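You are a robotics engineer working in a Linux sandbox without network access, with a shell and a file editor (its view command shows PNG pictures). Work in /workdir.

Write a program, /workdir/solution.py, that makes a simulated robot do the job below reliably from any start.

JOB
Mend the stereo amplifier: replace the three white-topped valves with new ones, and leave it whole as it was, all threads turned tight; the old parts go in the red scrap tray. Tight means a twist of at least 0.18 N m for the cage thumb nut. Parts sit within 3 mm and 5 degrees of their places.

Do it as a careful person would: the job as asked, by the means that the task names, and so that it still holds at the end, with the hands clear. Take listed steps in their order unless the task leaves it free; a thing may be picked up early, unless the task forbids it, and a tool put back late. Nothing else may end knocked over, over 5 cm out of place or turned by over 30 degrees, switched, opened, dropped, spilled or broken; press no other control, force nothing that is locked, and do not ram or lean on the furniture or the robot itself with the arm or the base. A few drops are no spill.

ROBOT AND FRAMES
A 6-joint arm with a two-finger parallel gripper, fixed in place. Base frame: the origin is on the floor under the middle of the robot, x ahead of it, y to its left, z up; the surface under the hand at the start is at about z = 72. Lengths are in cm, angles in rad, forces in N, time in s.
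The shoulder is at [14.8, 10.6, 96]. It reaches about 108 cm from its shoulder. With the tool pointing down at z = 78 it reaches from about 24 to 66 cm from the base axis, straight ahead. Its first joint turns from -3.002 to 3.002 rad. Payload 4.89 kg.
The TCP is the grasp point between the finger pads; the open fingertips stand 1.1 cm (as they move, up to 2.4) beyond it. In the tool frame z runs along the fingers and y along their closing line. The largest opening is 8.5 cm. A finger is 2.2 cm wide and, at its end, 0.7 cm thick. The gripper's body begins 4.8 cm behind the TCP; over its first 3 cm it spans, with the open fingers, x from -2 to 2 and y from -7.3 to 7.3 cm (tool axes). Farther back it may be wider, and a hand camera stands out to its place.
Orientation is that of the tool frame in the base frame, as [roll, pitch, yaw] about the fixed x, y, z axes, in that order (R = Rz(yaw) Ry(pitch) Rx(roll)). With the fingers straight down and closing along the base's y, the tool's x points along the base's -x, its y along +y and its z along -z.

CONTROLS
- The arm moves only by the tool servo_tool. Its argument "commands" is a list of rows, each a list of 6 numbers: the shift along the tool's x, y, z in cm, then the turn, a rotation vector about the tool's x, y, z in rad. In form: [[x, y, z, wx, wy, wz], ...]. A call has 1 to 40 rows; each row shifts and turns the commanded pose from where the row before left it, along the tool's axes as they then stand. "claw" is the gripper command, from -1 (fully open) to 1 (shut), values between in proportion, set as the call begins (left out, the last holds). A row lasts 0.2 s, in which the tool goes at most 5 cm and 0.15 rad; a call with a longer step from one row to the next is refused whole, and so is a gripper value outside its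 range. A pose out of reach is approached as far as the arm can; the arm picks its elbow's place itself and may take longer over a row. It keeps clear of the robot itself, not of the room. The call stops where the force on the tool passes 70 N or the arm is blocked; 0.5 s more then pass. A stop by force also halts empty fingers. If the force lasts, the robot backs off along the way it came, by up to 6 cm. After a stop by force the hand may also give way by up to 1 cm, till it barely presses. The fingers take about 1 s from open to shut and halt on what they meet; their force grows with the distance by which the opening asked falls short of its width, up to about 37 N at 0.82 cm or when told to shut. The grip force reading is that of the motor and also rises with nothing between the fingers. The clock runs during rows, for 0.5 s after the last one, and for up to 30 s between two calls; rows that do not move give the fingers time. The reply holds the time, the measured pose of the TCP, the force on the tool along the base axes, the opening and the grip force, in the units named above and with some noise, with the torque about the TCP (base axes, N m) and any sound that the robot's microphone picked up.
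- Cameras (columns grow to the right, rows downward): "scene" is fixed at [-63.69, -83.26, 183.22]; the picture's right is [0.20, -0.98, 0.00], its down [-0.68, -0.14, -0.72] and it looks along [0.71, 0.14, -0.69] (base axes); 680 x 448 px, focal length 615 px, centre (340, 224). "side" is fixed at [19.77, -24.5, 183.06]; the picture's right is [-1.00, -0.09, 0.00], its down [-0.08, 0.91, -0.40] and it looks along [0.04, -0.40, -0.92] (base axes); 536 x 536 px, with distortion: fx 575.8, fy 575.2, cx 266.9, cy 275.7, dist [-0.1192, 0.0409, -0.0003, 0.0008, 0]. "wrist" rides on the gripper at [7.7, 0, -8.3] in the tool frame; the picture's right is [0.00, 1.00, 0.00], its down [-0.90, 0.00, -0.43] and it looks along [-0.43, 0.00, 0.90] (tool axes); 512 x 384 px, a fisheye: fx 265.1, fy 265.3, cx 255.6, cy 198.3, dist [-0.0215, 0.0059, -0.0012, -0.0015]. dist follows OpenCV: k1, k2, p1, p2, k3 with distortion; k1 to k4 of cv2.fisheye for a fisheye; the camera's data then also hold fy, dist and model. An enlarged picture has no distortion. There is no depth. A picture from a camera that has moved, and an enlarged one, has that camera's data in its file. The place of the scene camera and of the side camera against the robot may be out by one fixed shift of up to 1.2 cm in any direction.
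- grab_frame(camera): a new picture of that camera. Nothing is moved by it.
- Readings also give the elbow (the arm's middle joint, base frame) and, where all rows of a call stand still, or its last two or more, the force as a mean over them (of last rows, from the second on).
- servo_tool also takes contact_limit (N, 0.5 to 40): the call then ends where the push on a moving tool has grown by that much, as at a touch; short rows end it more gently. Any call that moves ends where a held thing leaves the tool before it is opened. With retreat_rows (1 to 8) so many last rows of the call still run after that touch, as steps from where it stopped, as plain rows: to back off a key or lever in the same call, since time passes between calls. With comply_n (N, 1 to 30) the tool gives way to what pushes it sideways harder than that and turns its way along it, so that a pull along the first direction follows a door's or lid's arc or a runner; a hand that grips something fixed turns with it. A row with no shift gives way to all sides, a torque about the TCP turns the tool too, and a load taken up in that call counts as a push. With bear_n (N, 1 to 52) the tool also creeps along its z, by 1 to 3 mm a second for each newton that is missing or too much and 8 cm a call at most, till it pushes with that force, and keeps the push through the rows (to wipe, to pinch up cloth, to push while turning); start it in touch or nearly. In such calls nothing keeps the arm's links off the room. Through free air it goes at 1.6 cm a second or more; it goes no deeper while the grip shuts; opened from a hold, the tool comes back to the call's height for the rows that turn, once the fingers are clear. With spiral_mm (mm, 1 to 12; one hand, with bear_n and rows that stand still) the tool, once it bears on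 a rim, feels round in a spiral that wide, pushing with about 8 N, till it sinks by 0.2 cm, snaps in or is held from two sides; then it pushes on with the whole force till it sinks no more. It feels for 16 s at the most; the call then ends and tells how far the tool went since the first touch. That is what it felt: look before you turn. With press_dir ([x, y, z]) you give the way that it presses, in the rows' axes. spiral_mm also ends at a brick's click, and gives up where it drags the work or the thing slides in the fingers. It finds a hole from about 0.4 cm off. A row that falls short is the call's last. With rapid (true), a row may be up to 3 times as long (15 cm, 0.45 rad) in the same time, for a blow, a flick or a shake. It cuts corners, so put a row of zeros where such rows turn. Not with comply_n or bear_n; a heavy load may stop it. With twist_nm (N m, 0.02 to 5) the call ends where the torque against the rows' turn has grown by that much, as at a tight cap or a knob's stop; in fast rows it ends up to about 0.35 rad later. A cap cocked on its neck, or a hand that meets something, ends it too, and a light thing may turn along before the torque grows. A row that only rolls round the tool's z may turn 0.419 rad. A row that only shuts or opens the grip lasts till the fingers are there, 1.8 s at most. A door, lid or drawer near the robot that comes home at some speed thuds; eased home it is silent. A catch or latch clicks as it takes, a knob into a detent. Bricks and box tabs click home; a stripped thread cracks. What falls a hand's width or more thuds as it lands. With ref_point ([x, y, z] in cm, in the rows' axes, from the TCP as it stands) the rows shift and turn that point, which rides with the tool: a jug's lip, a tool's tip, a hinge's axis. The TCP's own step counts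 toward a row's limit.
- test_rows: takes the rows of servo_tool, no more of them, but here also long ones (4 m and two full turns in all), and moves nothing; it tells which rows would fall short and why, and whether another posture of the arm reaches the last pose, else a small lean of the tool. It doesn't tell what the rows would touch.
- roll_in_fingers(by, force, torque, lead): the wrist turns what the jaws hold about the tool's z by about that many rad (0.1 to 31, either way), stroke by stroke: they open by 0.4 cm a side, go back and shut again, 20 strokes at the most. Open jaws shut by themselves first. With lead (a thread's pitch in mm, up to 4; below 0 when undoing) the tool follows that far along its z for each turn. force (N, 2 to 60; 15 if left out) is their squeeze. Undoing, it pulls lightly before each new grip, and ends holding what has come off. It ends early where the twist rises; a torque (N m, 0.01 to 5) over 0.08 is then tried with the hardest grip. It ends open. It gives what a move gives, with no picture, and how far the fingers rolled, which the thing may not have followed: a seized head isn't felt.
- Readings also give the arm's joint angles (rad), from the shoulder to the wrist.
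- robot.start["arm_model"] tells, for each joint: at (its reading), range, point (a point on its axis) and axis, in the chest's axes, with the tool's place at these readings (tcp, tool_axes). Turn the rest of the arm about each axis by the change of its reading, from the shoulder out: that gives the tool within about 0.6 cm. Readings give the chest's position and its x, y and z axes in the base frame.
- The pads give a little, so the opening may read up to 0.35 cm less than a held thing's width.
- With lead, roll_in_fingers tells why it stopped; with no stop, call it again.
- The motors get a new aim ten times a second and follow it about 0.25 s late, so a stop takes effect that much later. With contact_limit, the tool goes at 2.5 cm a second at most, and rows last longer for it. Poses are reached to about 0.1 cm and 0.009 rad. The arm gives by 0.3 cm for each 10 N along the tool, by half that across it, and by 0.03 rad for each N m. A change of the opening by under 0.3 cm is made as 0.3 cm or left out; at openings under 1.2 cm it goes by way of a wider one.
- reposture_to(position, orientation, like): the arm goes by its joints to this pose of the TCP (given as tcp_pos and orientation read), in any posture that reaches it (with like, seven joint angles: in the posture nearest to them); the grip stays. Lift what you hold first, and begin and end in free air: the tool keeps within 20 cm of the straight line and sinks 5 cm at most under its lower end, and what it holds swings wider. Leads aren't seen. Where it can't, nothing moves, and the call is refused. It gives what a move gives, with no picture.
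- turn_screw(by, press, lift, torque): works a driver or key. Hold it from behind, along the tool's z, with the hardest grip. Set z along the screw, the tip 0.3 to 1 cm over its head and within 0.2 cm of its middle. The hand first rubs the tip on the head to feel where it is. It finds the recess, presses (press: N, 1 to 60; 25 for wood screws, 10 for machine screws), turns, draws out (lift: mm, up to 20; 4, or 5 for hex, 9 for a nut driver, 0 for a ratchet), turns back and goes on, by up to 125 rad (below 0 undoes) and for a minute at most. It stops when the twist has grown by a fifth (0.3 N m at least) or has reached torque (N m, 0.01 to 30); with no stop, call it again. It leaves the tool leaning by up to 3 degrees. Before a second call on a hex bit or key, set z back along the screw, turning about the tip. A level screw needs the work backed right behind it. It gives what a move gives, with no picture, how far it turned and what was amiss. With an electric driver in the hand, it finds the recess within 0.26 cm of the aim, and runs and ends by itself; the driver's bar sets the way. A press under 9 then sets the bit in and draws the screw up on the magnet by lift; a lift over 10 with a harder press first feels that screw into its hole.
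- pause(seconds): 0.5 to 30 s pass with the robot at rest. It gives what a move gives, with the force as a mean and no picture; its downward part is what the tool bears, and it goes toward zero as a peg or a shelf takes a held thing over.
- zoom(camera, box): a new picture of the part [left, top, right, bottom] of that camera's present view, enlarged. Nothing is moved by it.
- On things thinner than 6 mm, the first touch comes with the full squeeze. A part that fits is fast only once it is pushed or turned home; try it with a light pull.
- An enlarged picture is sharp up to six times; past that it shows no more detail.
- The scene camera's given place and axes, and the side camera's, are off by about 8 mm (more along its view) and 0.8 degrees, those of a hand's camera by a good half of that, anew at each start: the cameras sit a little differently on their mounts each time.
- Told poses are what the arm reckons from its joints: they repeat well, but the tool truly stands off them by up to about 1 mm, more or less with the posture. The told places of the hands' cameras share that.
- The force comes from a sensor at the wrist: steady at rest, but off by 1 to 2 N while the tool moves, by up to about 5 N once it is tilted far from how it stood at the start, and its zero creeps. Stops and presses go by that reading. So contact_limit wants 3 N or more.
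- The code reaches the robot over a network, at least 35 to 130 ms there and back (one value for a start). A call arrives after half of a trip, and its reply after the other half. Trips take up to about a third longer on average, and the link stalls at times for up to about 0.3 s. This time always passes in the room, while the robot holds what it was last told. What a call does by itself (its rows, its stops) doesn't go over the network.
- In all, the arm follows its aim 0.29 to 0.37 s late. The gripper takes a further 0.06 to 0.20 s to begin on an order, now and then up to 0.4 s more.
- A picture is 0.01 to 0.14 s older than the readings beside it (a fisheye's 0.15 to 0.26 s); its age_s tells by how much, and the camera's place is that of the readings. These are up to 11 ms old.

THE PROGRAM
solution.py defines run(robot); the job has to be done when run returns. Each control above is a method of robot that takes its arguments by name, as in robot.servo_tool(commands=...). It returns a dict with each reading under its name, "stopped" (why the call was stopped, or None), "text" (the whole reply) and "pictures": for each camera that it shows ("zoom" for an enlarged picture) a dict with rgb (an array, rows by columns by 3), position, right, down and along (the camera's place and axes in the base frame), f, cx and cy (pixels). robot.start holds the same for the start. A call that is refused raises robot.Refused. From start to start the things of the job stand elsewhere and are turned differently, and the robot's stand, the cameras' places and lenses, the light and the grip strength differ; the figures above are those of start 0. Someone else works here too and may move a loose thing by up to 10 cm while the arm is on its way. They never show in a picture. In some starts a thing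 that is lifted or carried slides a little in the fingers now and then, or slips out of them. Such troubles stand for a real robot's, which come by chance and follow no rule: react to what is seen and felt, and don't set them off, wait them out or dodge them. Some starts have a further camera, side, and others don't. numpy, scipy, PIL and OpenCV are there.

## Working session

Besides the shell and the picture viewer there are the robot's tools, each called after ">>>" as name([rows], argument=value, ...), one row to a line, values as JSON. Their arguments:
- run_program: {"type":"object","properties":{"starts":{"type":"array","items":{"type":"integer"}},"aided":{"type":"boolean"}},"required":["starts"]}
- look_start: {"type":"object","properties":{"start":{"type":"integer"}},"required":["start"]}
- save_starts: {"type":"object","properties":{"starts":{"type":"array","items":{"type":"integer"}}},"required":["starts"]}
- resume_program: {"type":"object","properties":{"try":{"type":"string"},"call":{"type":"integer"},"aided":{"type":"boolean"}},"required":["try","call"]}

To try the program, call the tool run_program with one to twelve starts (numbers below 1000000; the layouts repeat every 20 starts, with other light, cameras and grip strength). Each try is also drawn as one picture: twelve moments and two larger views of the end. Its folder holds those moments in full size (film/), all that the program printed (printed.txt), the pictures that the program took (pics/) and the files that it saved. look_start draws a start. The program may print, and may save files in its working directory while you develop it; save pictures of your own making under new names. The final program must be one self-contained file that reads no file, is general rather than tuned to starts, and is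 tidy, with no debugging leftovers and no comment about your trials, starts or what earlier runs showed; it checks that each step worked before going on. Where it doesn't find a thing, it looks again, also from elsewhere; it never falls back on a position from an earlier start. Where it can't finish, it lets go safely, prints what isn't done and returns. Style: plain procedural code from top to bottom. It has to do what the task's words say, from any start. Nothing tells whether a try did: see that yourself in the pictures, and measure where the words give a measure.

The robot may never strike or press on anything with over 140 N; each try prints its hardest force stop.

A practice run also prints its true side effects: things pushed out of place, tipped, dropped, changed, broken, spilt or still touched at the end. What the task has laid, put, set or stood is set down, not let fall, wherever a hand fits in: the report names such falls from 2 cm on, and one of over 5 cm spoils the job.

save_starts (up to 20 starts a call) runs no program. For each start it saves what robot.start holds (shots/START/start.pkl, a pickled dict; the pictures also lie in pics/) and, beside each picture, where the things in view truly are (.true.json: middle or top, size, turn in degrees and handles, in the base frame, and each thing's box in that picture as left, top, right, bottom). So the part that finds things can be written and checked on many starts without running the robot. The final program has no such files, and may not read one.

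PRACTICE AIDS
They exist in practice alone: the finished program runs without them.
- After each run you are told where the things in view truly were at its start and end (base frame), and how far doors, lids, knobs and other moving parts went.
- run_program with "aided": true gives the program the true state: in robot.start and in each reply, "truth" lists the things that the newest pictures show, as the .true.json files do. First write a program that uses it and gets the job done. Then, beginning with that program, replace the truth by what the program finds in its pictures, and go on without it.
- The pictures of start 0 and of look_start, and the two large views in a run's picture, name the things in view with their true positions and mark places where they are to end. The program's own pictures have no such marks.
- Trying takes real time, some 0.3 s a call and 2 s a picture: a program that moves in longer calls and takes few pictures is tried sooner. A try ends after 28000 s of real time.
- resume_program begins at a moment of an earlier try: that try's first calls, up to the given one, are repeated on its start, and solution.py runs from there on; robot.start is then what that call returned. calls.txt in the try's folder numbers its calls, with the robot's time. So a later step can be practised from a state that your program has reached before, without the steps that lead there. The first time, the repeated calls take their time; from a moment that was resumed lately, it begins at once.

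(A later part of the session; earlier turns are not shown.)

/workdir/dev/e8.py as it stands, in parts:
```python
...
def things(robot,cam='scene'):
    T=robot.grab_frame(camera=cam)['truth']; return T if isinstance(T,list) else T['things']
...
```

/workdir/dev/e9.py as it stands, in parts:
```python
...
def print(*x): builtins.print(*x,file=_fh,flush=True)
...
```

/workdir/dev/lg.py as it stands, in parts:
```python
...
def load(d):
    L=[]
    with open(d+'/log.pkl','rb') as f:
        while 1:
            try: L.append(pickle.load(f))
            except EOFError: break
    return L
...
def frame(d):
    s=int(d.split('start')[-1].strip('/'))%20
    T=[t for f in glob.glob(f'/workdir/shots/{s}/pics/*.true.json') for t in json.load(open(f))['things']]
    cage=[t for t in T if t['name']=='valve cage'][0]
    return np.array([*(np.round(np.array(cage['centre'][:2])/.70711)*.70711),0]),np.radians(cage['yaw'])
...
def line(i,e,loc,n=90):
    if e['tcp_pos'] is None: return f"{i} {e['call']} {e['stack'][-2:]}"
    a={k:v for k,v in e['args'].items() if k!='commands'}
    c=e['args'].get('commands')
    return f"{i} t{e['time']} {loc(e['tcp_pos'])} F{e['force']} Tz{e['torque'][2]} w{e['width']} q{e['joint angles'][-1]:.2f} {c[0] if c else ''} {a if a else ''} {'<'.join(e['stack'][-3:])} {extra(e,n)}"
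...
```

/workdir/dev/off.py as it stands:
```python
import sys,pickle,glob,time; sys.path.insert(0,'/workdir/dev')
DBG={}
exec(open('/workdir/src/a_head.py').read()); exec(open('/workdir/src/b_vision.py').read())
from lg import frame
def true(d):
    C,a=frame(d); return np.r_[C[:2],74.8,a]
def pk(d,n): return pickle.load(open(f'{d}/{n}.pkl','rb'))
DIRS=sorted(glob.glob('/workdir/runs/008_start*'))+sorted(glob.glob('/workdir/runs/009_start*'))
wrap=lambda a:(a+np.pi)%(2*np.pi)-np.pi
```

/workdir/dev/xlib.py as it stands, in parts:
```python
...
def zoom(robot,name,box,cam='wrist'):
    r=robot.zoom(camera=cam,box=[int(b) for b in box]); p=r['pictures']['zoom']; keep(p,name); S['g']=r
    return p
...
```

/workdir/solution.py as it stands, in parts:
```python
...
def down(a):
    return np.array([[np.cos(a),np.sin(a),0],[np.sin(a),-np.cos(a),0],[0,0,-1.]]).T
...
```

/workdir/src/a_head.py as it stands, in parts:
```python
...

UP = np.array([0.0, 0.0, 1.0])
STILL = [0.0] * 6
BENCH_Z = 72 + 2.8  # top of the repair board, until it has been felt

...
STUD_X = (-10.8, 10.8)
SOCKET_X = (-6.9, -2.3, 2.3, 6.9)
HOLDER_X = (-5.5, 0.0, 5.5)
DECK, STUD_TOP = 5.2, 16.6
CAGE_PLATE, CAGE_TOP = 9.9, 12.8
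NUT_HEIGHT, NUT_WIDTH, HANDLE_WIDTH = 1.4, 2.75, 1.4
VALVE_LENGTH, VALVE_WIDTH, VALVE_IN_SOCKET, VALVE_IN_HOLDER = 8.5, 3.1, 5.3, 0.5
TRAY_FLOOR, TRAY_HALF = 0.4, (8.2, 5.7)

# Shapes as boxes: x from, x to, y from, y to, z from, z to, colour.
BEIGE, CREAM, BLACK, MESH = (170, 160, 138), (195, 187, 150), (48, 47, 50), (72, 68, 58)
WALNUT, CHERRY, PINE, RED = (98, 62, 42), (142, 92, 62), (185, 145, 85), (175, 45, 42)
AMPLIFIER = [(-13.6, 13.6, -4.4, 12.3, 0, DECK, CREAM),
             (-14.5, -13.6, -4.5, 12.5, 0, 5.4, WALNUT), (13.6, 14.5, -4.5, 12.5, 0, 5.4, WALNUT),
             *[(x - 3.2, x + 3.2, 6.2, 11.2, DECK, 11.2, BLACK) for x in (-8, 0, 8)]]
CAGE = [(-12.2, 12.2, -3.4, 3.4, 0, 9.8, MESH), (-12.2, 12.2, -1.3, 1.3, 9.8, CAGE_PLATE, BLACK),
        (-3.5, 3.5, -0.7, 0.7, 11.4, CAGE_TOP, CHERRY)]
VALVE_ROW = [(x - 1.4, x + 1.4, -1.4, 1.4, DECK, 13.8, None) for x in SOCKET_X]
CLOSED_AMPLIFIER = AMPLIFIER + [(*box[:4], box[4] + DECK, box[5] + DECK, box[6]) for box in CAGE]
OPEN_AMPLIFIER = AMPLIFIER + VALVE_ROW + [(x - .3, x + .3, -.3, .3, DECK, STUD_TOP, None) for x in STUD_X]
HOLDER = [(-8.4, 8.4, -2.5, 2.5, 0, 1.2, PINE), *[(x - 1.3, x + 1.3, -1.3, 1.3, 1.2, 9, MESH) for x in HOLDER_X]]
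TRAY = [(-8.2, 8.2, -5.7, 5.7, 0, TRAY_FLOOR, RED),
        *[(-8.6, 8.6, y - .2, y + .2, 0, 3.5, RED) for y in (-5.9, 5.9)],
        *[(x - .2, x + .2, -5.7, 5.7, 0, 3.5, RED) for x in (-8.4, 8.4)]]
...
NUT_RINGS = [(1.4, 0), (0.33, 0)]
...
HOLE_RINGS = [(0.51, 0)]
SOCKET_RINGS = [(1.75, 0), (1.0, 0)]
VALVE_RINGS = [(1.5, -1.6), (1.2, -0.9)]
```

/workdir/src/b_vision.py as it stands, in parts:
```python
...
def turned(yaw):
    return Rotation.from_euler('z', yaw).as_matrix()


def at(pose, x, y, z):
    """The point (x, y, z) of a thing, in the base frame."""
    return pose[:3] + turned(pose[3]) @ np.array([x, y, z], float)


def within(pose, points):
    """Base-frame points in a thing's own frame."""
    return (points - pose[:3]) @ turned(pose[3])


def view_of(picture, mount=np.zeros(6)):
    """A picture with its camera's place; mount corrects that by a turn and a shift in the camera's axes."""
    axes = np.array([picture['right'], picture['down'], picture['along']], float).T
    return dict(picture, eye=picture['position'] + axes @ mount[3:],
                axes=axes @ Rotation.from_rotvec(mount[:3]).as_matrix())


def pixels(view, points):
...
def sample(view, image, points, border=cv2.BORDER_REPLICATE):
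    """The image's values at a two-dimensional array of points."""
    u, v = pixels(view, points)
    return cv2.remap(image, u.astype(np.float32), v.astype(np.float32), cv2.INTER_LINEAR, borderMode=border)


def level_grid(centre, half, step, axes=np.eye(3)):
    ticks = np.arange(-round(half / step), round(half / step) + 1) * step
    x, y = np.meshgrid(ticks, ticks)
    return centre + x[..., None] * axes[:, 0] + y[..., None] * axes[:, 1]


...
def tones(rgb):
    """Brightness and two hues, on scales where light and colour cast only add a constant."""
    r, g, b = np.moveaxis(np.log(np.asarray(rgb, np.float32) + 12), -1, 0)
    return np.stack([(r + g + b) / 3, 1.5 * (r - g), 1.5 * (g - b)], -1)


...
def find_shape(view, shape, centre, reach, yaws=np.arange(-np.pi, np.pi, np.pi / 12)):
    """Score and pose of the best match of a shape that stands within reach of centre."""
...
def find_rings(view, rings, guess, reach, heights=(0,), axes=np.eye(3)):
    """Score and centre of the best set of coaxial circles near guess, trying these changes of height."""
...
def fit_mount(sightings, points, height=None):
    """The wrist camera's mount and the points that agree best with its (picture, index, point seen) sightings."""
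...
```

```bash
cd /workdir && cat > src/c_motion.py <<'E'


# ---------------------------------------------------------------- moving the arm

def note(arm, reading):
    arm.update(reading=reading, place=np.array(reading['tcp_pos'], float),
               axes=Rotation.from_euler('xyz', reading['orientation']).as_matrix())


def arm_of(robot):
    """What is known of the arm: its measured and commanded pose, and its camera in the tool frame."""
    arm = dict(robot=robot, mount=np.zeros(6), held=None)
    note(arm, robot.start)
    picture = robot.start['pictures']['wrist']
    lens = {name: picture[name] @ arm['axes'] for name in ('right', 'down', 'along')}
    arm.update(aim=arm['place'], aim_axes=arm['axes'],
               lens=dict(picture, position=(picture['position'] - arm['place']) @ arm['axes'], **lens),
               pivot=np.add(robot.start['chest position'], robot.start['arm_model']['point'][0]))
    return arm


def downward(yaw):
    """The tool's axes with the fingers straight down and the camera on the side that yaw points to."""
    return turned(yaw) @ np.diag([1.0, -1.0, -1.0])


def bearing(arm, place):
    return np.arctan2(place[1] - arm['pivot'][1], place[0] - arm['pivot'][0])


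def wrapped(angle):
    return (angle + np.pi) % (2 * np.pi) - np.pi


def wrist(arm):
    return arm['reading']['joint angles'][-1]


def push_felt(arm):
    return arm['reading'].get('mean force', arm['reading']['force'])[2]


def heard(arm, sound):
    return any(line.startswith('heard') and sound in line for line in arm['reading']['text'].splitlines())


def servo(arm, rows, **options):
    """Runs the rows and keeps track of the commanded pose. True if a touch or a twist ended them."""
    rows, begin = np.array(rows, float), arm['aim']
    note(arm, arm['robot'].servo_tool(commands=rows.tolist(), **options))
    for row in rows:
        arm['aim'] = arm['aim'] + arm['aim_axes'] @ row[:3]
        arm['aim_axes'] = arm['aim_axes'] @ Rotation.from_rotvec(row[3:]).as_matrix()
    stop = arm['reading']['stopped'] or ''
    if "row's line" in stop and not rows[:, 3:].sum(0).round(1).any():
        way = (arm['aim'] - begin) / max(np.linalg.norm(arm['aim'] - begin), 1e-6)
        arm['aim'] = begin + way * ((arm['place'] - begin) @ way)
    elif stop:
        arm.update(aim=arm['place'], aim_axes=arm['axes'])
    if 'left the tool' in stop:
        arm['held'] = None
        raise Mishap('a part slipped out of the fingers')
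    if stop and 'asked' not in stop:
        raise Mishap('the arm was stopped')
    if 'out of reach' in arm['reading']['text']:
        arm.update(aim=arm['place'], aim_axes=arm['axes'])
        raise Mishap('a place is out of reach')
    return bool(stop)


def row_between(place, axes, goal, goal_axes):
    return np.r_[(goal - place) @ axes, Rotation.from_matrix(axes.T @ goal_axes).as_rotvec()]


def go(arm, place, axes=None, step=4.0, **options):
    """Moves straight to a pose, step cm a row, and comes to rest. True if a touch ended the move."""
    whole = row_between(arm['aim'], arm['aim_axes'], place, arm['aim_axes'] if axes is None else axes)
    count = int(np.ceil(max(np.linalg.norm(whole[:3]) / step, np.linalg.norm(whole[3:]) / 0.14, 1)))
    rows = [np.r_[whole[:3] @ Rotation.from_rotvec(whole[3:] * i / count).as_matrix(), whole[3:]] / count
            for i in range(count)] + [STILL] * 2
    if any(servo(arm, rows[i:i + 40], **options) for i in range(0, len(rows), 40)):
        return True
    if np.linalg.norm(arm['reading']['force']) < 2:
        lean = Rotation.from_matrix(arm['axes'] @ arm['aim_axes'].T).as_rotvec()
        arm['aim'] = arm['place'] - np.clip(arm['place'] - arm['aim'], -0.07, 0.07)
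        arm['aim_axes'] = Rotation.from_rotvec(-np.clip(lean, -0.0055, 0.0055)).as_matrix() @ arm['axes']
    return False


def roll(arm, angle, sink=0.0, **options):
    """Turns the tool about its own axis while it sinks by so much. True if a twist ended the turn."""
    count = max(int(np.ceil(abs(angle) / 0.4)), 1)
    return servo(arm, [[0, 0, sink / count, 0, 0, angle / count]] * count, **options)


def roll_needed(arm, place, axes):
    """The roll to make here, the way that the wrist allows, before moving on to a downward pose."""
    swing = wrapped(bearing(arm, place) - bearing(arm, arm['aim']))
    turn = row_between(arm['aim'], arm['aim_axes'], place, axes)[5]
    return np.clip(wrapped(wrist(arm) + swing + turn) - swing, -WRIST_END, WRIST_END) - wrist(arm)


def at_height(place, z):
    return np.r_[place[:2], z]


def rise(arm, z, **options):
    return z > arm['aim'][2] + 0.2 and go(arm, at_height(arm['aim'], z), **options)


def travel(arm, place, axes, z=None):
    """Rises to the height z, passes over to a downward pose and comes down to it."""
    rise(arm, place[2] if z is None else z)
    angle = roll_needed(arm, place, axes)
    if abs(angle) > 0.7:
        roll(arm, angle)
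    if z is not None and z > place[2] + 0.2:
        go(arm, at_height(place, z), axes)
    go(arm, place, axes)


def reachable(arm, poses):
    """Whether the arm can pass through these (place, axes) poses from where it is."""
    angle = roll_needed(arm, *poses[0])
    poses = [(arm['aim'], arm['aim_axes'] @ turned(angle))] + list(poses)
    rows = [[0, 0, 0, 0, 0, angle / 2]] * 2 + [row_between(*a, *b).tolist() for a, b in zip(poses, poses[1:])]
    return 'every row is in reach' in arm['robot'].test_rows(commands=np.array(rows, float).tolist())['text']


def lower(arm, z):
    """Sinks slowly to the height z through what should be free air."""
    if go(arm, at_height(arm['aim'], z), step=0.4, contact_limit=6):
        raise Mishap('something is in the way of the hand')


def feel_down(arm, z):
    """Creeps down till it touches, at most to the height z. True if it touched."""
    return go(arm, at_height(arm['aim'], z), step=0.1, contact_limit=4)


def set_jaws(arm, opening):
    servo(arm, [STILL], claw=1 - 2 * opening / 8.5)
    arm['held'] = None


def grip(arm, width):
    servo(arm, [STILL], claw=1)
    arm['held'] = width
    check_hold(arm)


def check_hold(arm):
    if abs(arm['reading']['width'] - arm['held']) > 0.4:
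        arm['held'] = None
        raise Mishap('the fingers do not hold the part')


def bring_over(arm, point, target):
    """Shifts the tool so that a point in its frame, as measured, stands right above target."""
    miss = at_height(target - arm['place'] - arm['axes'] @ point, 0)
    if np.linalg.norm(miss) > 0.05:
        go(arm, arm['aim'] + miss)


def clearance(place, axes, things):
    """How far the hand and its camera stay from these (pose, shape) things."""
    gaps = []
    for pose, shape in things:
        ends = np.array([box[:6] for box in shape], float).reshape(-1, 3, 2)
        points = within(pose, place + np.array(HAND) @ axes.T)[:, None]
        gaps.append(np.linalg.norm(points - np.clip(points, ends[..., 0], ends[..., 1]), axis=-1).min())
    return min(gaps)


# ---------------------------------------------------------------- looking from the wrist

def look(arm):
    return view_of(arm['robot'].grab_frame(camera='wrist')['pictures']['wrist'], arm['mount'])


def look_closely(arm, point, half=2.6):
    """An enlarged view of so many cm round a point."""
    lens = arm['lens']
    sides = {name: arm['axes'] @ lens[name] for name in ('right', 'down', 'along')}
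    view = view_of(dict(lens, position=arm['place'] + arm['axes'] @ lens['position'], **sides), arm['mount'])
    size = int(np.clip(half * view['f'] / np.linalg.norm(point - view['eye']), 43, 150))
    u, v = np.clip(pixels(view, point), size, np.array(lens['rgb'].shape[1::-1]) - size).astype(int).tolist()
    picture = arm['robot'].zoom(camera='wrist', box=[u - size, v - size, u + size, v + size])['pictures']['zoom']
    return view_of(picture, arm['mount'])


def rings_seen(arm, rings, guess, reach):
    """The centre of such circles near guess, or None."""
    score, centre = find_rings(look_closely(arm, guess, reach + rings[0][0] + 0.6), rings, guess, reach)
    say('rings', rings[0], round(score, 2), (centre - guess).round(2), DBG.get('rings'))  #D
    return centre if score > 0.45 else None


def camera_over(arm, point, z, axes):
    """The place of the tool at height z from which its camera looks straight down on a point."""
    return at_height(point - axes[:, 0] * arm['lens']['position'][0], z)
E
python3 - <<'E'
import re
p='/workdir/src/a_head.py'; s=open(p).read()
s=s.replace("SOCKET_RINGS = [(1.75, 0), (1.0, 0)]","SOCKET_RINGS = [(1.74, 0), (0.97, 0)]")
open(p,'w').write(s)
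E
cat > dev/t6.py <<'E'
from off import *
np.set_printoptions(precision=2,suppress=True,linewidth=200)
M=pickle.load(open('mounts.pkl','rb'))
good=[d for d in DIRS if '009' in d and not d.endswith(('t6','t17'))]
def amp(d):
    P=M[d][1]; e=P[1]-P[0]; return np.r_[P.mean(0)-[0,0,16.5],np.arctan2(e[1],e[0])]
for nm,H in (('old',HOLDER),('blk',[(-8.4, 8.4, -2.5, 2.5, 0, 1.2, PINE), *[(x - 1.3, x + 1.3, -1.3, 1.3, 1.2, 8.6, BLACK) for x in HOLDER_X]]),
  ('blk2',[(-8.2, 8.2, -2.7, 2.7, 0, 1.2, PINE), *[(x - 1.2, x + 1.2, -1.2, 1.2, 1.2, 8.6, (60,55,50)) for x in HOLDER_X]])):
  for side in (-1,1):
    S=[];E=[]
    for d in DIRS:
        A=amp(d); v=view_of(pk(d,'survey')[0],M[d][0]); sc,p=find_shape(v,H,at(A,29*side,3,0),15); S.append(sc); E.append([*(within(A,p[:3])[:2]-(-29,11.5)),np.degrees(wrap(2*(p[3]-A[3]))/2)])
    print(nm,side,np.round(S,2),np.mean(E,0),np.std(E,0))
for side in (-1,1):
    S=[];E=[]
    for d in DIRS:
        A=amp(d); v=view_of(pk(d,'survey')[0],M[d][0]); sc,p=find_shape(v,TRAY,at(A,29*side,3,0),15); S.append(sc); E.append([*(within(A,p[:3])[:2]-(30,11.5)),np.degrees(wrap(2*(p[3]-A[3]))/2)])
    print('tray',side,np.round(S,2),np.mean(E,0),np.std(E,0))
for name in ('survey2','survey3','survey4'):
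  o=[]
  for d in good:
    A=amp(d); v=view_of(pk(d,name)[0],M[d][0]); im=tones(v['rgb'])[...,0].copy()
    o.append([np.median(sample(v,im,level_grid(at(A,x,0,13.4),.7,.1)))-np.median(sample(v,im,level_grid(at(A,x,4.0,5.2),.4,.1))) for x in SOCKET_X])
  print(name,np.min(o,0),np.max(o,0))
E
cd dev && python3 t6.py
```

```text
old -1 [0.65 0.66 0.62 0.66 0.66 0.66 0.64 0.63 0.66 0.63 0.65 0.65 0.68 0.64 0.63 0.65 0.67 0.66] [ 0.24 -0.13 -1.1 ] [0.08 0.09 0.32]
old 1 [0.26 0.25 0.27 0.25 0.25 0.25 0.25 0.25 0.24 0.26 0.25 0.26 0.24 0.25 0.28 0.25 0.24 0.25] [ 50.15  -0.99 -29.71] [ 0.11  0.86 83.13]
blk -1 [0.64 0.65 0.6  0.65 0.65 0.64 0.62 0.61 0.65 0.62 0.63 0.64 0.66 0.63 0.61 0.63 0.65 0.64] [ 0.18 -0.05 -1.27] [0.06 0.08 0.35]
blk 1 [0.25 0.25 0.27 0.25 0.25 0.25 0.25 0.25 0.24 0.25 0.24 0.26 0.24 0.25 0.27 0.25 0.24 0.24] [ 50.12  -0.96 -19.43] [ 0.11  0.86 86.61]
blk2 -1 [0.7  0.71 0.66 0.7  0.69 0.7  0.68 0.68 0.7  0.68 0.69 0.69 0.71 0.68 0.68 0.69 0.7  0.7 ] [ 0.2  -0.04 -1.16] [0.07 0.1  0.28]
blk2 1 [0.27 0.27 0.29 0.26 0.26 0.28 0.28 0.27 0.26 0.28 0.27 0.29 0.26 0.27 0.3  0.27 0.25 0.26] [51.07 -1.31 18.42] [ 3.43  1.11 85.53]
tray -1 [0.21 0.22 0.2  0.21 0.23 0.21 0.21 0.21 0.23 0.19 0.19 0.21 0.22 0.21 0.22 0.2  0.21 0.21] [-76.32 -11.46 -87.1 ] [4.32 4.38 4.26]
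tray 1 [0.72 0.72 0.69 0.74 0.73 0.73 0.7  0.69 0.72 0.7  0.69 0.7  0.75 0.71 0.69 0.74 0.76 0.71] [0.04 0.25 1.  ] [0.09 0.08 0.24]
survey2 [ 0.32  0.5  -0.78  0.27] [ 0.57  0.73 -0.48  0.6 ]
survey3 [-0.06  0.25 -0.9   0.1 ] [ 0.01  0.48 -0.67  0.29]
survey4 [-0.55 -0.29 -0.5  -0.53] [-0.28  0.11 -0.28 -0.19]
```

```bash
cd /workdir && python3 - <<'E'
p='/workdir/src/a_head.py'; s=open(p).read()
s=s.replace("""UP = np.array([0.0, 0.0, 1.0])
STILL = [0.0] * 6
""","""Mishap = RuntimeError
UP = np.array([0.0, 0.0, 1.0])
STILL = [0.0] * 6
""")
s=s.replace("DECK, STUD_TOP = 5.2, 16.6","DECK, SOCKET_TOP, NUT_SEAT, STUD_TOP = 5.2, 5.4, 16.5, 16.6")
s=s.replace("HOLDER = [(-8.4, 8.4, -2.5, 2.5, 0, 1.2, PINE), *[(x - 1.3, x + 1.3, -1.3, 1.3, 1.2, 9, MESH) for x in HOLDER_X]]",
"HOLDER = [(-8.2, 8.2, -2.7, 2.7, 0, 1.2, PINE), *[(x - 1.2, x + 1.2, -1.2, 1.2, 1.2, 8.6, SMOKE) for x in HOLDER_X]]")
s=s.replace("WALNUT, CHERRY, PINE, RED = (98, 62, 42), (142, 92, 62), (185, 145, 85), (175, 45, 42)","WALNUT, CHERRY, PINE, RED, SMOKE = (98, 62, 42), (142, 92, 62), (185, 145, 85), (175, 45, 42), (60, 55, 50)")
s=s.replace("""# Shapes as boxes""","""THREAD, RISE = 12 * np.pi, 0.1 / (2 * np.pi)  # the turn that takes a nut off, and its rise for each radian
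TIGHT, TWIST = 0.18, 0.32  # N m: what counts as tight, and what is aimed at

# The hand. Heights of the tool are above the board, or above the top of the part that it grips.
SURVEY, CARRY_CAGE, CARRY_VALVE, CARRY_NUT = 40.0, 32.2, 28.2, 22.5
NUT_GRIP, CAGE_GRIP, VALVE_GRIP, SHUT_TIPS = 1.1, 0.4, -1.1, 2.37
WRIST_END, STROKE = 2.85, 5.7
HAND = [(x * a, y * b, z) for a in (-1, 1) for b in (-1, 0, 1) for x, y, z in
        ((1.1, 3.3, 2), (1.1, 4, -1.5), (2, 6, -3), (2, 7.3, -5), (2, 7.3, -8), (4, 4, -9), (4.5, 4.5, -15))]
HAND += [(10.5, y, z) for y in (-2.5, 0, 2.5) for z in (-6.5, -11)]

# Shapes as boxes""").replace("TRAY_FLOOR, TRAY_HALF = 0.4, (8.2, 5.7)\n\n","TRAY_FLOOR, TRAY_LANES = 0.4, (5.0, 0.0, -5.0)\n")
s=s.replace("VALVE_ROW =","CONTROLS = [(-13, 13, -6.2, -4.4, 0, 4.2, None)]\nNUT = [(-1.4, 1.4, -1.4, 1.4, 0, NUT_HEIGHT, None)]\nVALVE_ROW =")
open(p,'w').write(s)
E
cat > src/d_job.py <<'E'


# ---------------------------------------------------------------- finding the work

def across(pose):
    """Downward tool axes that close along a thing's x, with the camera at its front."""
    return downward(pose[3] - np.pi / 2)


def along(pose):
    """Downward tool axes that close along a thing's y."""
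    return downward(pose[3] + np.pi)


def amplifier_in(view):
    ahead = view['axes'][:, 2]
    return find_shape(view, CLOSED_AMPLIFIER, view['eye'] + ahead * (BENCH_Z - view['eye'][2]) / ahead[2], 50)[1]


def amplifier_guesses(arm):
    """Likely poses of the amplifier: from the first pictures, then from a sweep to both sides."""
    pictures, first = arm['robot'].start['pictures'], bearing(arm, arm['place'])
    for camera in ('scene', 'side', 'wrist'):
        if camera in pictures:
            yield amplifier_in(view_of(pictures[camera]))
    for swing in (0, 0.6, 1.2, 0.6, 0, -0.6, -1.2):
        above = at_height(arm['pivot'] + turned(first + swing) @ [55, 0, 0], BENCH_Z + SURVEY)
        if reachable(arm, [(above, downward(first + swing + np.pi))]):
            travel(arm, above, downward(first + swing + np.pi))
            yield amplifier_in(look(arm))


def measure_amplifier(arm, amp):
    """Sights both nuts from several sides, which also shows how the wrist camera sits, and feels the height."""
    travel(arm, at(amp, 0, 2, SURVEY), across(amp))
    nuts = np.array([at(amp, x, 0, NUT_SEAT) for x in STUD_X])
    views = [(look_closely(arm, nut, 4.5), index) for index, nut in enumerate(nuts)]
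    scores, nuts = zip(*[find_rings(view, NUT_RINGS, nuts[index], 2.5, (-2, -1, 0, 1, 2)) for view, index in views])
    say('far nuts', np.round(scores, 2))  #D
    eye = views[0][0]['eye']
    rays = (nuts - eye) / (eye - nuts)[:, 2:]
    nuts = eye + rays * np.ptp(STUD_X) / np.linalg.norm(rays[1] - rays[0])
    if min(scores) < 0.35 or abs(nuts[0, 2] - amp[2] - NUT_SEAT) > 4:
        return None
    for index, turns in enumerate(((0, 2, -1.7), (-1.7, 2, 0))):
        for turn in turns:
            axes, nut = turned(turn) @ across(amp), nuts[index]
            travel(arm, nut + 5.7 * UP if turn else camera_over(arm, nut, nut[2] + 7.7, axes), axes)
            views.append((look_closely(arm, nut, 3.2), index))
    set_jaws(arm, 0)
    for reach, heights in ((1.5, np.arange(-1.2, 1.3, 0.4)), (0.3, (0,))):
        sightings = []
        for view, index in views:
            view = view_of(view, arm['mount'])
            score, seen = find_rings(view, NUT_RINGS, nuts[index], reach, heights)
            say('cal', index, round(score, 2))  #D
            if score > 0.35:
                sightings.append((view, index, seen))
        if min(sum(index == i for _, index, _ in sightings) for i in (0, 1)) < 3:
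            return None
        arm['mount'], nuts, miss = fit_mount(sightings, nuts)
    travel(arm, nuts[1] + 5.7 * UP, across(amp))
    lower(arm, nuts[1, 2] + SHUT_TIPS + 1.5)
    if not feel_down(arm, nuts[1, 2] + SHUT_TIPS - 1.5):
        return None
    board = arm['place'][2] - SHUT_TIPS - STUD_TOP
    arm['mount'], nuts, miss = fit_mount(sightings, nuts, board + NUT_SEAT)
    span = nuts[1] - nuts[0]
    say('mount', arm['mount'].round(3), 'miss', miss.round(3), 'span', np.linalg.norm(span).round(3), 'board', board)  #D
    if np.median(miss) > 0.06 or abs(np.linalg.norm(span) - np.ptp(STUD_X)) > 0.3:
        return None
    return np.r_[nuts.mean(0)[:2], board, np.arctan2(span[1], span[0])]


def find_amplifier(arm):
    for guess in amplifier_guesses(arm):
        above, axes = guess[:3] + SURVEY * UP, downward(bearing(arm, guess) + np.pi)
        if reachable(arm, [(above, axes)]):
            travel(arm, above, axes)
            score, rough = find_shape(look(arm), CLOSED_AMPLIFIER, guess[:3], 20)
            say('amp', round(score, 2), guess.round(2), rough.round(2))  #D
            amp = measure_amplifier(arm, rough) if score > 0.45 else None
            rise(arm, above[2])
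            if amp is not None:
                return amp
            arm['mount'] = np.zeros(6)
    raise Mishap('the amplifier was not found')


def views_of_board(arm, amp):
    """Views from above the amplifier and from as far to each side as the arm gets."""
    views = []
    for choices in ((0,), (20, 10), (-20, -10)):
        for x in choices:
            if reachable(arm, [(at(amp, x, 2, SURVEY), across(amp))]):
                travel(arm, at(amp, x, 2, SURVEY), across(amp))
                views.append(look(arm))
                break
    return views


def beside_amplifier(views, amp, shape, name):
    """The pose of a symmetric thing that stands on the board to either side of the amplifier."""
    score, pose = max((find_shape(view, shape, at(amp, x, 3, 0), 16) for view in views for x in (-29, 29)),
                      key=lambda fit: fit[0])
    say(name, round(score, 2), within(amp, pose[:3]).round(2))  #D
    if score < 0.45:
        raise Mishap(f'{name} was not found')
    return np.r_[pose[:3], amp[3] + wrapped(2 * (pose[3] - amp[3])) / 2]


def bare_board(views, amp, grid):
    """Which points of the grid have the colour of the board in front of the amplifier."""
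    bare = np.zeros(grid.shape[:2], bool)
    strip = np.array([[at(amp, x, -9, 0) for x in range(-14, 15)]])
    for view in views:
        image = tones(view['rgb'])
        change = cv2.GaussianBlur(sample(view, image, grid), (0, 0), 0.7) - np.median(sample(view, image, strip)[0], 0)
        bare |= (np.hypot(change[..., 1], change[..., 2]) < 0.16) & (change[..., 0] > -0.6)
    return cv2.morphologyEx(bare.astype(np.uint8), cv2.MORPH_CLOSE, np.ones((3, 3)))


def free_place(arm, amp, grid, bare, things, half, wanted, axes):
    """The pose nearest to wanted, in easy reach, where so large a footprint lies on bare board, clear of things."""
    size = tuple(2 * int(h / 0.5) + 1 for h in half[::-1])
    places = grid[cv2.erode(bare, np.ones(size)) > 0]
    for pose, shape in things:
        corners = within(amp, np.array([at(pose, x, y, 0) for box in shape for x in box[:2] for y in box[2:4]]))
        local = within(amp, places)
        gap = np.abs(local - np.clip(local, corners.min(0), corners.max(0)))[:, :2]
        places = places[(gap > np.add(half, 1.5)).any(1)]
    while len(places):
        place = places[np.linalg.norm(places - wanted, axis=1).argmin()]
        if reachable(arm, [(place + CARRY_CAGE * UP, axes)] + [(at(np.r_[place, amp[3]], x, 0, 5), axes) for x in (4, -4)]):
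            say('place', within(amp, place).round(1))  #D
            return np.r_[place, amp[3]]
        places = places[np.linalg.norm(places - place, axis=1) > 4]
    raise Mishap('there is no room to put the parts down')


def survey_bench(arm, bench):
    """Finds the amplifier, the tray and the new valves, and picks places to put the cage and the nuts down."""
    amp = bench['amp'] = find_amplifier(arm)
    views = views_of_board(arm, amp)
    tray = beside_amplifier(views, amp, TRAY, 'the scrap tray')
    holder = beside_amplifier(views, amp, HOLDER, 'the holder with the new valves')
    grid = level_grid(amp[:3], 48, 0.5, turned(amp[3]))
    bare = bare_board(views, amp, grid)
    cv2.imwrite('bare.png', bare[::-1] * 255)  #D
    things = [(amp, AMPLIFIER + CONTROLS), (tray, TRAY), (holder, HOLDER)]
    side = -np.sign(within(amp, tray[:3])[0])
    cage = free_place(arm, amp, grid, bare, things, (12.2, 4.5), at(amp, 29 * side, -5, 0), along(amp))
    things.append((cage, CAGE))
    nuts = []
    for x in STUD_X:
        nuts.append(free_place(arm, amp, grid, bare, things, (4.5, 2), at(amp, x / 2, -9, 0), across(amp)))
        things.append((nuts[-1], NUT))
    bench.update(tray=tray, holder=holder, cage=cage, nuts=nuts, lanes=list(TRAY_LANES), spares=list(HOLDER_X), off=set())
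    say('bench', {k: np.round(v, 3).tolist() for k, v in bench.items() if k != 'off'})  #D


# ---------------------------------------------------------------- setting down

def set_down(arm, place, axes, z):
    """Carries the held part at the height z to a pose of the tool, lowers it till it stands and lets go."""
    travel(arm, place + 4 * UP, axes, z)
    check_hold(arm)
    lower(arm, place[2] + 1.2)
    if not feel_down(arm, place[2] - 1):
        raise Mishap('there is nothing to stand on')
    set_jaws(arm, arm['held'] + 1.5)


def let_go(arm, bench):
    """Sets down whatever is still in the fingers at its refuge, and takes the hand clear."""
    z = (bench['amp'][2] if 'amp' in bench else BENCH_Z) + CARRY_CAGE
    if arm['held'] and arm.get('refuge'):
        set_down(arm, *arm.pop('refuge'), z)
    else:
        set_jaws(arm, min(arm['reading']['width'] + 1.5, 8.5))
    rise(arm, z)


# ---------------------------------------------------------------- the nuts

def threaded(arm):
    """Pulls lightly at the held nut; if the thread holds, comes back."""
    place = arm['aim']
    holds = go(arm, place + 0.7 * UP, step=0.1, contact_limit=6)
    if holds:
        go(arm, place)
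    return holds


def unscrew(arm, z):
    """Undoes the nut in the fingers stroke by stroke, and ends with it loose in them."""
    for stroke in range(1, 12):
        grip(arm, NUT_WIDTH)
        roll(arm, -STROKE, -RISE * STROKE)
        if stroke >= 6 and not threaded(arm):
            return
        set_jaws(arm, NUT_WIDTH + 1)
        roll(arm, STROKE, arm['aim'][2] - z - RISE * min(stroke * STROKE, THREAD))
    raise Mishap('a nut does not come off')


def remove_nut(arm, bench, index):
    amp, park = bench['amp'], bench['nuts'][index]
    seat = at(amp, STUD_X[index], 0, NUT_SEAT)
    travel(arm, seat + 5 * UP, across(amp), amp[2] + CARRY_NUT)
    if index in bench['off'] and rings_seen(arm, NUT_RINGS, seat + RISE * THREAD * UP, 1) is None:
        return
    set_jaws(arm, NUT_WIDTH + 1.5)
    roll(arm, WRIST_END - wrist(arm))
    lower(arm, seat[2] + NUT_GRIP)
    bring_over(arm, np.zeros(3), seat)
    arm['refuge'] = None
    unscrew(arm, seat[2] + NUT_GRIP)
    if rise(arm, seat[2] + 5, step=0.4, contact_limit=8):
        raise Mishap('a nut still holds')
    bench['off'].add(index)
    arm['refuge'] = (at(park, 0, 0, NUT_HEIGHT + NUT_GRIP), across(amp))
    set_down(arm, *arm['refuge'], amp[2] + CARRY_NUT)
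    rise(arm, amp[2] + CARRY_NUT)


def nut_in_view(arm, centre, reach, other):
    """Looks for a nut that lies within reach of centre, for choice not the one at other."""
    view = look(arm)
    tiles = level_grid(centre, reach, 6).reshape(-1, 3)
    fits = [find_rings(view, NUT_RINGS, tile, 3.2) for tile in tiles]
    fits.sort(key=lambda fit: 0.3 * (np.linalg.norm(fit[1] - other) < 1.5) - fit[0])
    for _, guess in fits[:4]:
        nut = rings_seen(arm, NUT_RINGS, guess, 1)
        if nut is not None:
            return nut
    return None


def find_nut(arm, bench, index):
    """The middle of the top of a nut on the board: where it was left, near there, or anywhere."""
    amp = bench['amp']
    left, other = (at(bench['nuts'][i], 0, 0, NUT_HEIGHT) for i in (index, 1 - index))
    travel(arm, at_height(left, amp[2] + CARRY_NUT), across(amp))
    nut = rings_seen(arm, NUT_RINGS, left, 2)
    if nut is None:
        nut = nut_in_view(arm, left, 12, other)
    for x in (0, -25, 25):
        above = at(amp, x, 6, CARRY_CAGE)
        if nut is None and reachable(arm, [(above, across(amp))]):
            travel(arm, above, across(amp))
            nut = nut_in_view(arm, at(amp, x, 3, NUT_HEIGHT), 18, other)
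    if nut is None:
        raise Mishap('a nut was not found')
    if np.linalg.norm(nut - other) < 1.5 and 1 - index in bench['off']:
        bench['nuts'][1 - index] = bench['nuts'][index]
    bench['nuts'][index] = np.r_[nut - NUT_HEIGHT * UP, amp[3]]
    return nut


def take_nut(arm, bench, index):
    """Picks a nut off the board with the hand turned so that it has room; gives its place in the fingers."""
    amp, nut = bench['amp'], find_nut(arm, bench, index)
    things = [(amp, CLOSED_AMPLIFIER + CONTROLS), (bench['tray'], TRAY), (bench['holder'], HOLDER[:1]),
              (bench['nuts'][1 - index], NUT)]
    room = {turn: clearance(nut + NUT_GRIP * UP, turned(turn) @ across(amp), things) for turn in np.arange(-9, 10) / 4}
    axes = turned(max(room, key=lambda turn: min(room[turn], 1.5) - 0.1 * abs(turn))) @ across(amp)
    say('room', np.round(max(room.values()), 1), np.round(room[0], 1))  #D
    set_jaws(arm, NUT_WIDTH + 1.7)
    travel(arm, nut + 14 * UP, axes, amp[2] + CARRY_NUT)
    lower(arm, nut[2] + 4.5)
    nut = rings_seen(arm, NUT_RINGS, nut, 1)
    if nut is None:
        raise Mishap('a nut has moved')
    bring_over(arm, 4.5 * UP, nut)
    lower(arm, nut[2] + NUT_GRIP)
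    arm['refuge'] = None
    grip(arm, NUT_WIDTH)
    nut = rings_seen(arm, NUT_RINGS, at_height(arm['place'], nut[2]), 0.6)
    if nut is None or np.linalg.norm((nut - arm['place'])[:2]) > 0.2:
        raise Mishap('a nut sits askew in the fingers')
    arm['refuge'] = (arm['place'], axes)
    say('nut in hand', ((nut - arm['place']) @ arm['axes']).round(2))  #D
    return (nut - NUT_HEIGHT * UP - arm['place']) @ arm['axes'] * [1, 0, 1]


def start_thread(arm, seat, in_hand):
    """Sets the held nut on its stud and gives it a first turn, trying round about till the thread holds."""
    start = seat[2] + NUT_GRIP + RISE * THREAD
    for x, y in PECKS:
        go(arm, at_height(seat, start + 2))
        roll(arm, -WRIST_END - wrist(arm))
        bring_over(arm, in_hand, seat + 0.15 * arm['axes'] @ [x, y, 0])
        touched = feel_down(arm, start - 0.7)
        say('nut touch', touched, round(arm['place'][2] - start, 2))  #D
        if touched and arm['place'][2] < start + 0.75:
            go(arm, arm['aim'] - 0.1 * UP)
            roll(arm, STROKE, RISE * STROKE, twist_nm=0.15)
            if threaded(arm):
                return
        rise(arm, start + 2, step=0.4)
    raise Mishap('a nut does not take to its thread')


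def tighten(arm):
    """Turns on in small steps, and gives the twist that the nut has borne."""
    rest, twists = arm['reading']['torque'][2], []
    while len(twists) < 24 and max(twists, default=0) < TWIST:
        servo(arm, [[0, 0, 0, 0, 0, 0.05], STILL, STILL])
        twists.append(arm['reading']['torque'][2] - rest)
    say('tighten', rest, np.round(twists, 2).tolist())  #D
    return max(twists)


def fit_nut(arm, bench, index):
    amp = bench['amp']
    seat = at(amp, STUD_X[index], 0, NUT_SEAT)
    if index in bench['off']:
        in_hand = take_nut(arm, bench, index)
        travel(arm, at_height(seat, amp[2] + CARRY_NUT), across(amp))
        check_hold(arm)
        start_thread(arm, seat, in_hand)
        bench['off'].remove(index)
    else:
        set_jaws(arm, NUT_WIDTH + 1.5)
        travel(arm, seat + 5 * UP, across(amp), amp[2] + CARRY_NUT)
        lower(arm, seat[2] + NUT_GRIP + RISE * THREAD)
    arm['refuge'], left, seated = None, THREAD - STROKE, False
    for _ in range(14):
        set_jaws(arm, NUT_WIDTH + 1)
        roll(arm, -WRIST_END - wrist(arm), arm['aim'][2] - seat[2] - NUT_GRIP - RISE * max(left, 0))
        bring_over(arm, np.zeros(3), seat)
        grip(arm, NUT_WIDTH)
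        if seated and tighten(arm) > TIGHT + 0.06:
            break
        begin = wrist(arm)
        seated = roll(arm, WRIST_END - begin, RISE * np.clip(left, 0, STROKE), twist_nm=0.12)
        left -= wrist(arm) - begin
        say('stroke', seated, round(left, 2), arm['reading']['torque'][2])  #D
    else:
        raise Mishap('a nut does not get tight')
    set_jaws(arm, NUT_WIDTH + 1.5)
    rise(arm, amp[2] + CARRY_NUT)


# ---------------------------------------------------------------- the cage

def holes_of(cage):
    return [at(cage, x, 0, CAGE_PLATE) for x in STUD_X]


def take_cage(arm, cage, z):
    """Lifts the cage by its handle to the height z; gives the middle of its top plate in the tool frame."""
    handle, hole = at(cage, 0, 0, CAGE_TOP + CAGE_GRIP), holes_of(cage)[0]
    set_jaws(arm, HANDLE_WIDTH + 3)
    travel(arm, at_height(handle, z), along(cage))
    lower(arm, handle[2] + 4)
    if cage[2] < z - CARRY_CAGE + 1 and rings_seen(arm, HOLE_RINGS, hole, 0.5) is None:
        raise Mishap('the cage has moved')
    lower(arm, handle[2])
    arm['refuge'] = None
    grip(arm, HANDLE_WIDTH)
    seen = rings_seen(arm, HOLE_RINGS, hole, 0.5)
    plate = (at(cage, 0, 0, CAGE_PLATE) - arm['place']) @ arm['axes'] * [1, 0, 1]
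    say('cage in hand', plate.round(2), None if seen is None else ((seen - arm['place']) @ arm['axes']).round(2))  #D
    if rise(arm, z, step=0.5, contact_limit=10):
        raise Mishap('the cage is caught')
    check_hold(arm)
    return plate


def remove_cage(arm, bench):
    amp = bench['amp']
    take_cage(arm, amp + [0, 0, DECK, 0], amp[2] + CARRY_CAGE)
    arm['refuge'] = (at(bench['cage'], 0, 0, CAGE_TOP + CAGE_GRIP), along(amp))
    set_down(arm, *arm['refuge'], amp[2] + CARRY_CAGE)
    rise(arm, amp[2] + CARRY_CAGE)


def find_cage(arm, bench):
    """The pose of the cage on the board, roughly by its shape and then by its two holes."""
    amp, left = bench['amp'], bench['cage']
    for x, y, reach in ((0, 7, 13), (8, 12, 25), (-8, 2, 25)):
        if not reachable(arm, [(at(left, x, y, SURVEY), across(amp))]):
            continue
        travel(arm, at(left, x, y, SURVEY), across(amp))
        score, cage = find_shape(look(arm), CAGE, left[:3], reach, left[3] + np.arange(-6, 6) * np.pi / 12)
        say('cage', round(score, 2), within(amp, cage[:3]).round(2), round(cage[3] - amp[3], 3))  #D
        holes = []
        for hole in holes_of(cage) if score > 0.45 else ():
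            travel(arm, camera_over(arm, hole, amp[2] + CARRY_NUT, across(cage)), across(cage))
            holes.append(rings_seen(arm, HOLE_RINGS, hole, 1.6))
        if holes and all(hole is not None for hole in holes):
            span = holes[1] - holes[0]
            if abs(np.linalg.norm(span) - np.ptp(STUD_X)) < 0.4:
                return np.r_[np.mean(holes, 0)[:2], amp[2], np.arctan2(span[1], span[0])]
    raise Mishap('the cage was not found')


def fit_cage(arm, bench):
    amp = bench['amp']
    cage = bench['cage'] = find_cage(arm, bench)
    plate = take_cage(arm, cage, amp[2] + CARRY_CAGE)
    arm['refuge'] = (at(cage, 0, 0, CAGE_TOP + CAGE_GRIP), along(cage))
    home = at(amp, 0, 0, DECK + CAGE_TOP + CAGE_GRIP)
    go(arm, at_height(home, arm['aim'][2]), along(amp), step=2)
    check_hold(arm)
    lower(arm, home[2] + 3)
    for x, y in PECKS:
        bring_over(arm, plate, home + 0.3 * arm['axes'] @ [x, y, 0])
        touched = feel_down(arm, home[2] - 0.7)
        say('cage touch', touched, round(arm['place'][2] - home[2], 2))  #D
        if arm['place'][2] < home[2] + 1:
            break
        rise(arm, arm['aim'][2] + 0.7, step=0.4)
    else:
        raise Mishap('the cage does not go over the studs')
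    set_jaws(arm, HANDLE_WIDTH + 2.5)
    rise(arm, amp[2] + CARRY_NUT + 2)


# ---------------------------------------------------------------- the valves

def whiteness(arm, amp, x):
    """How much brighter the top of the valve in a socket is than the deck beside it."""
    top = at(amp, x, 0, VALVE_IN_SOCKET + VALVE_LENGTH)
    travel(arm, camera_over(arm, top, amp[2] + CARRY_NUT + 2, along(amp)), along(amp))
    view = look_closely(arm, top, 3.5)
    brightness = tones(view['rgb'])[..., 0].copy()
    cap, deck = (np.median(sample(view, brightness, level_grid(centre, 0.7, 0.1)))
                 for centre in (top - 0.3 * UP, at(amp, x, -3.2, DECK)))
    say('white', x, round(cap - deck, 2))  #D
    return cap - deck


def find_worn_valves(arm, bench):
    bench['worn'] = [x for x in SOCKET_X if whiteness(arm, bench['amp'], x) > -0.15]
    if len(bench['worn']) != 3:
        raise Mishap('there are not three white-topped valves')


def lift_valve(arm, top, axes, z):
    """Draws an upright valve up to the height z; gives its foot in the tool frame."""
    set_jaws(arm, VALVE_WIDTH + 1.8)
    travel(arm, top + 4 * UP, axes, z)
    bring_over(arm, 4 * UP, top)
    lower(arm, top[2] + VALVE_GRIP)
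    arm['refuge'] = None
    grip(arm, VALVE_WIDTH)
    foot = (top - VALVE_LENGTH * UP - arm['place']) @ arm['axes'] * [1, 0, 1]
    rise(arm, top[2] + 1.5, step=0.2)
    rise(arm, z)
    check_hold(arm)
    return foot


def way_into_tray(arm, tray, lane, z):
    """Poses that bring the held valve into a lane of the tray, lying as flat as the arm can make it."""
    upright = downward(tray[3] + np.pi / 2)
    for lean in np.radians([57, 50, 42, 34, 26, 15]):
        leaning = [Rotation.from_rotvec(-upright[:, 1] * -lean * share).as_matrix() @ upright for share in (1, 0.4)]
        foot = at(tray, lane, 4, TRAY_FLOOR + 0.8 * np.sin(lean))
        place = foot - (VALVE_LENGTH + VALVE_GRIP) * leaning[0][:, 2]
        for axes in leaning:
            way = [(at_height(arm['aim'], z), upright), (at_height(place, z), axes),
                   (place + 5 * UP, leaning[0]), (place, leaning[0])]
            if reachable(arm, way + [(place - 3 * leaning[0][:, 2] + 2 * UP, leaning[0])]):
                say('lean', np.degrees(lean), axes is leaning[0])  #D
                return way
    raise Mishap('the scrap tray is out of reach')


def tray_in_view(arm, tray):
    score, seen = find_shape(look(arm), TRAY, tray[:3], 13, tray[3] + np.arange(-3, 4) * np.pi / 12)
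    say('tray', round(score, 2), within(tray, seen[:3]).round(2), round(seen[3] - tray[3], 3))  #D
    return seen if score > 0.4 and np.linalg.norm(seen[:2] - tray[:2]) > 1.5 else tray


def scrap_valve(arm, bench, x):
    amp, z = bench['amp'], bench['amp'][2] + CARRY_VALVE
    lift_valve(arm, at(amp, x, 0, VALVE_IN_SOCKET + VALVE_LENGTH), along(amp), z)
    arm['refuge'] = (at(bench['tray'], bench['lanes'][0], 0, TRAY_FLOOR + VALVE_LENGTH + VALVE_GRIP), along(amp))
    for _ in range(3):
        tray = bench['tray']
        start, above, hover, lying = way_into_tray(arm, tray, bench['lanes'][0], z)
        travel(arm, *start)
        go(arm, *above)
        go(arm, *hover, step=2)
        bench['tray'] = tray_in_view(arm, tray)
        if bench['tray'] is tray:
            break
        go(arm, *above)
        go(arm, *start)
    check_hold(arm)
    lower(arm, lying[0][2] + 1.2)
    if not feel_down(arm, lying[0][2] - 1):
        raise Mishap('the floor of the tray was not felt')
    say('lay touch', round(arm['place'][2] - lying[0][2], 2))  #D
    servo(arm, [STILL] * 3, claw=1 - 2 * (VALVE_WIDTH + 1.4) / 8.5)
    arm['held'] = None
    bench['lanes'].pop(0)
    go(arm, arm['aim'] - 3 * arm['axes'][:, 2] + 2 * UP)
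    go(arm, hover[0] + 2 * UP, hover[1])
    pickle.dump((look(arm), bench), open('lay%d.pkl' % len(bench['lanes']), 'wb'))  #D
    go(arm, *above)
    go(arm, *start)


def press_home(arm):
    """Pushes the held valve on, a little at a time. True once it has snapped in."""
    rest, begin = push_felt(arm), arm['place'][2]
    while push_felt(arm) - rest < 27 and begin - arm['place'][2] < 1.1:
        servo(arm, [[0, 0, 0.1, 0, 0, 0]] * 2 + [STILL] * 2)
        say('push', round(begin - arm['place'][2], 2), arm['reading']['force'], heard(arm, 'snap'))  #D
        if heard(arm, 'snap'):
            return True
    return False


def fit_valve(arm, bench, x):
    amp, holder, z = bench['amp'], bench['holder'], bench['amp'][2] + CARRY_VALVE
    socket = at(amp, x, 0, SOCKET_TOP)
    travel(arm, camera_over(arm, socket, amp[2] + CARRY_NUT, along(amp)), along(amp))
    if rings_seen(arm, SOCKET_RINGS, socket, 0.5) is None:
        raise Mishap('the socket is not free')
    top = at(holder, bench['spares'][-1], 0, VALVE_IN_HOLDER + VALVE_LENGTH)
    travel(arm, camera_over(arm, top, amp[2] + CARRY_NUT - 2, along(holder)), along(holder), amp[2] + CARRY_NUT)
    top = rings_seen(arm, VALVE_RINGS, top, 1)
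    if top is None:
        bench['spares'].insert(0, bench['spares'].pop())
        raise Mishap('a new valve was not found')
    rise(arm, amp[2] + CARRY_NUT - 2)
    foot = lift_valve(arm, top, along(holder), z)
    arm['refuge'] = (top + VALVE_GRIP * UP, along(holder))
    home = at(amp, x, 0, VALVE_IN_SOCKET + VALVE_LENGTH + VALVE_GRIP)
    travel(arm, home + 6 * UP, along(amp), z)
    check_hold(arm)
    lower(arm, home[2] + 2)
    for dx, dy in PECKS:
        bring_over(arm, foot, socket + 0.18 * arm['axes'] @ [dx, dy, 0])
        touched = feel_down(arm, home[2])
        say('valve touch', touched, round(arm['place'][2] - home[2], 2), foot.round(2))  #D
        if press_home(arm):
            break
        go(arm, at_height(arm['aim'], arm['place'][2] + 1), step=0.3)
    else:
        raise Mishap('a new valve does not go into its socket')
    bench['spares'].pop()
    go(arm, at_height(arm['aim'], arm['place'][2]), step=0.3)
    set_jaws(arm, VALVE_WIDTH + 1.8)
    rise(arm, amp[2] + CARRY_NUT)


# ---------------------------------------------------------------- the job

def persist(arm, bench, step, *which):
    """Does a step; after a mishap it lets go, and starts the step afresh by looking."""
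    for tries_left in (3, 2, 1, 0):
        try:
            say('STEP', step.__name__, which, arm['reading']['time'])  #D
            return step(arm, bench, *which)
        except Mishap as mishap:
            say('MISHAP', mishap, arm['reading']['stopped']); print('mishap', step.__name__, which, mishap)  #D
            if not tries_left:
                raise
            let_go(arm, bench)


def run(robot):
    arm, bench = arm_of(robot), {}
    to_do = ['opening the amplifier', 'scrapping the old valves', 'fitting the new valves', 'closing the amplifier']
    try:
        persist(arm, bench, survey_bench)
        for index in (0, 1):
            persist(arm, bench, remove_nut, index)
        persist(arm, bench, remove_cage)
        to_do.pop(0)
        persist(arm, bench, find_worn_valves)
        for x in bench['worn']:
            persist(arm, bench, scrap_valve, x)
        to_do.pop(0)
        for x in bench['worn'][::-1]:
            persist(arm, bench, fit_valve, x)
        to_do.pop(0)
        persist(arm, bench, fit_cage)
        for index in (0, 1):
            persist(arm, bench, fit_nut, index)
        rise(arm, bench['amp'][2] + SURVEY)
        print('The three valves are replaced and the amplifier is closed.')
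    except (Mishap, robot.Refused) as mishap:
        print(f'Stopped because {mishap}. Not done: {", ".join(to_do)}.')
        try:
            let_go(arm, bench)
        except (Mishap, robot.Refused) as mishap:
            print(f'The hand could not be taken clear: {mishap}.')
E
python3 - <<'E'
p='/workdir/src/a_head.py'; s=open(p).read()
s=s.replace("WRIST_END, STROKE = 2.85, 5.7\n","WRIST_END, STROKE = 2.85, 5.7\nPECKS = [(0, 0), (1, 0), (-1, 0), (2, 0), (-2, 0), (0, 1), (0, -1), (3, 0), (-3, 0)]\n")
open(p,'w').write(s)
p='/workdir/src/d_job.py'; s=open(p).read()
import numpy as np
from scipy.spatial.transform import Rotation as R
up=R.from_euler('z',np.pi/2).as_matrix()@np.diag([1,-1,-1.]); print(up[:,1])
s=s.replace("-upright[:, 1] * -lean * share","upright[:, 1] * lean * share")
open(p,'w').write(s)
E
cat > dev/say.py <<'E'


import pickle
DBG = {}
_fh = open('dbg.txt', 'a')
def say(*x): print('[%d]' % len(_LOG), *x, file=_fh, flush=True)
E
cat > dev/build.sh <<'E'
#!/bin/bash
# build.sh dev [extra files] | final
cd /workdir
if [ "$1" = final ]; then cat src/[a-z]_*.py | grep -v '#D$' > solution.py
else shift; cat src/[a-z]_*.py dev/say.py "$@" dev/proxy.py > solution.py; fi
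python3 -m py_compile solution.py && python3 -m pyflakes solution.py 2>/dev/null; wc -l solution.py
E
chmod +x dev/build.sh; dev/build.sh dev
```

```text
[ 1.00000000e+00 -2.22044605e-16  0.00000000e+00]
1099 solution.py
```

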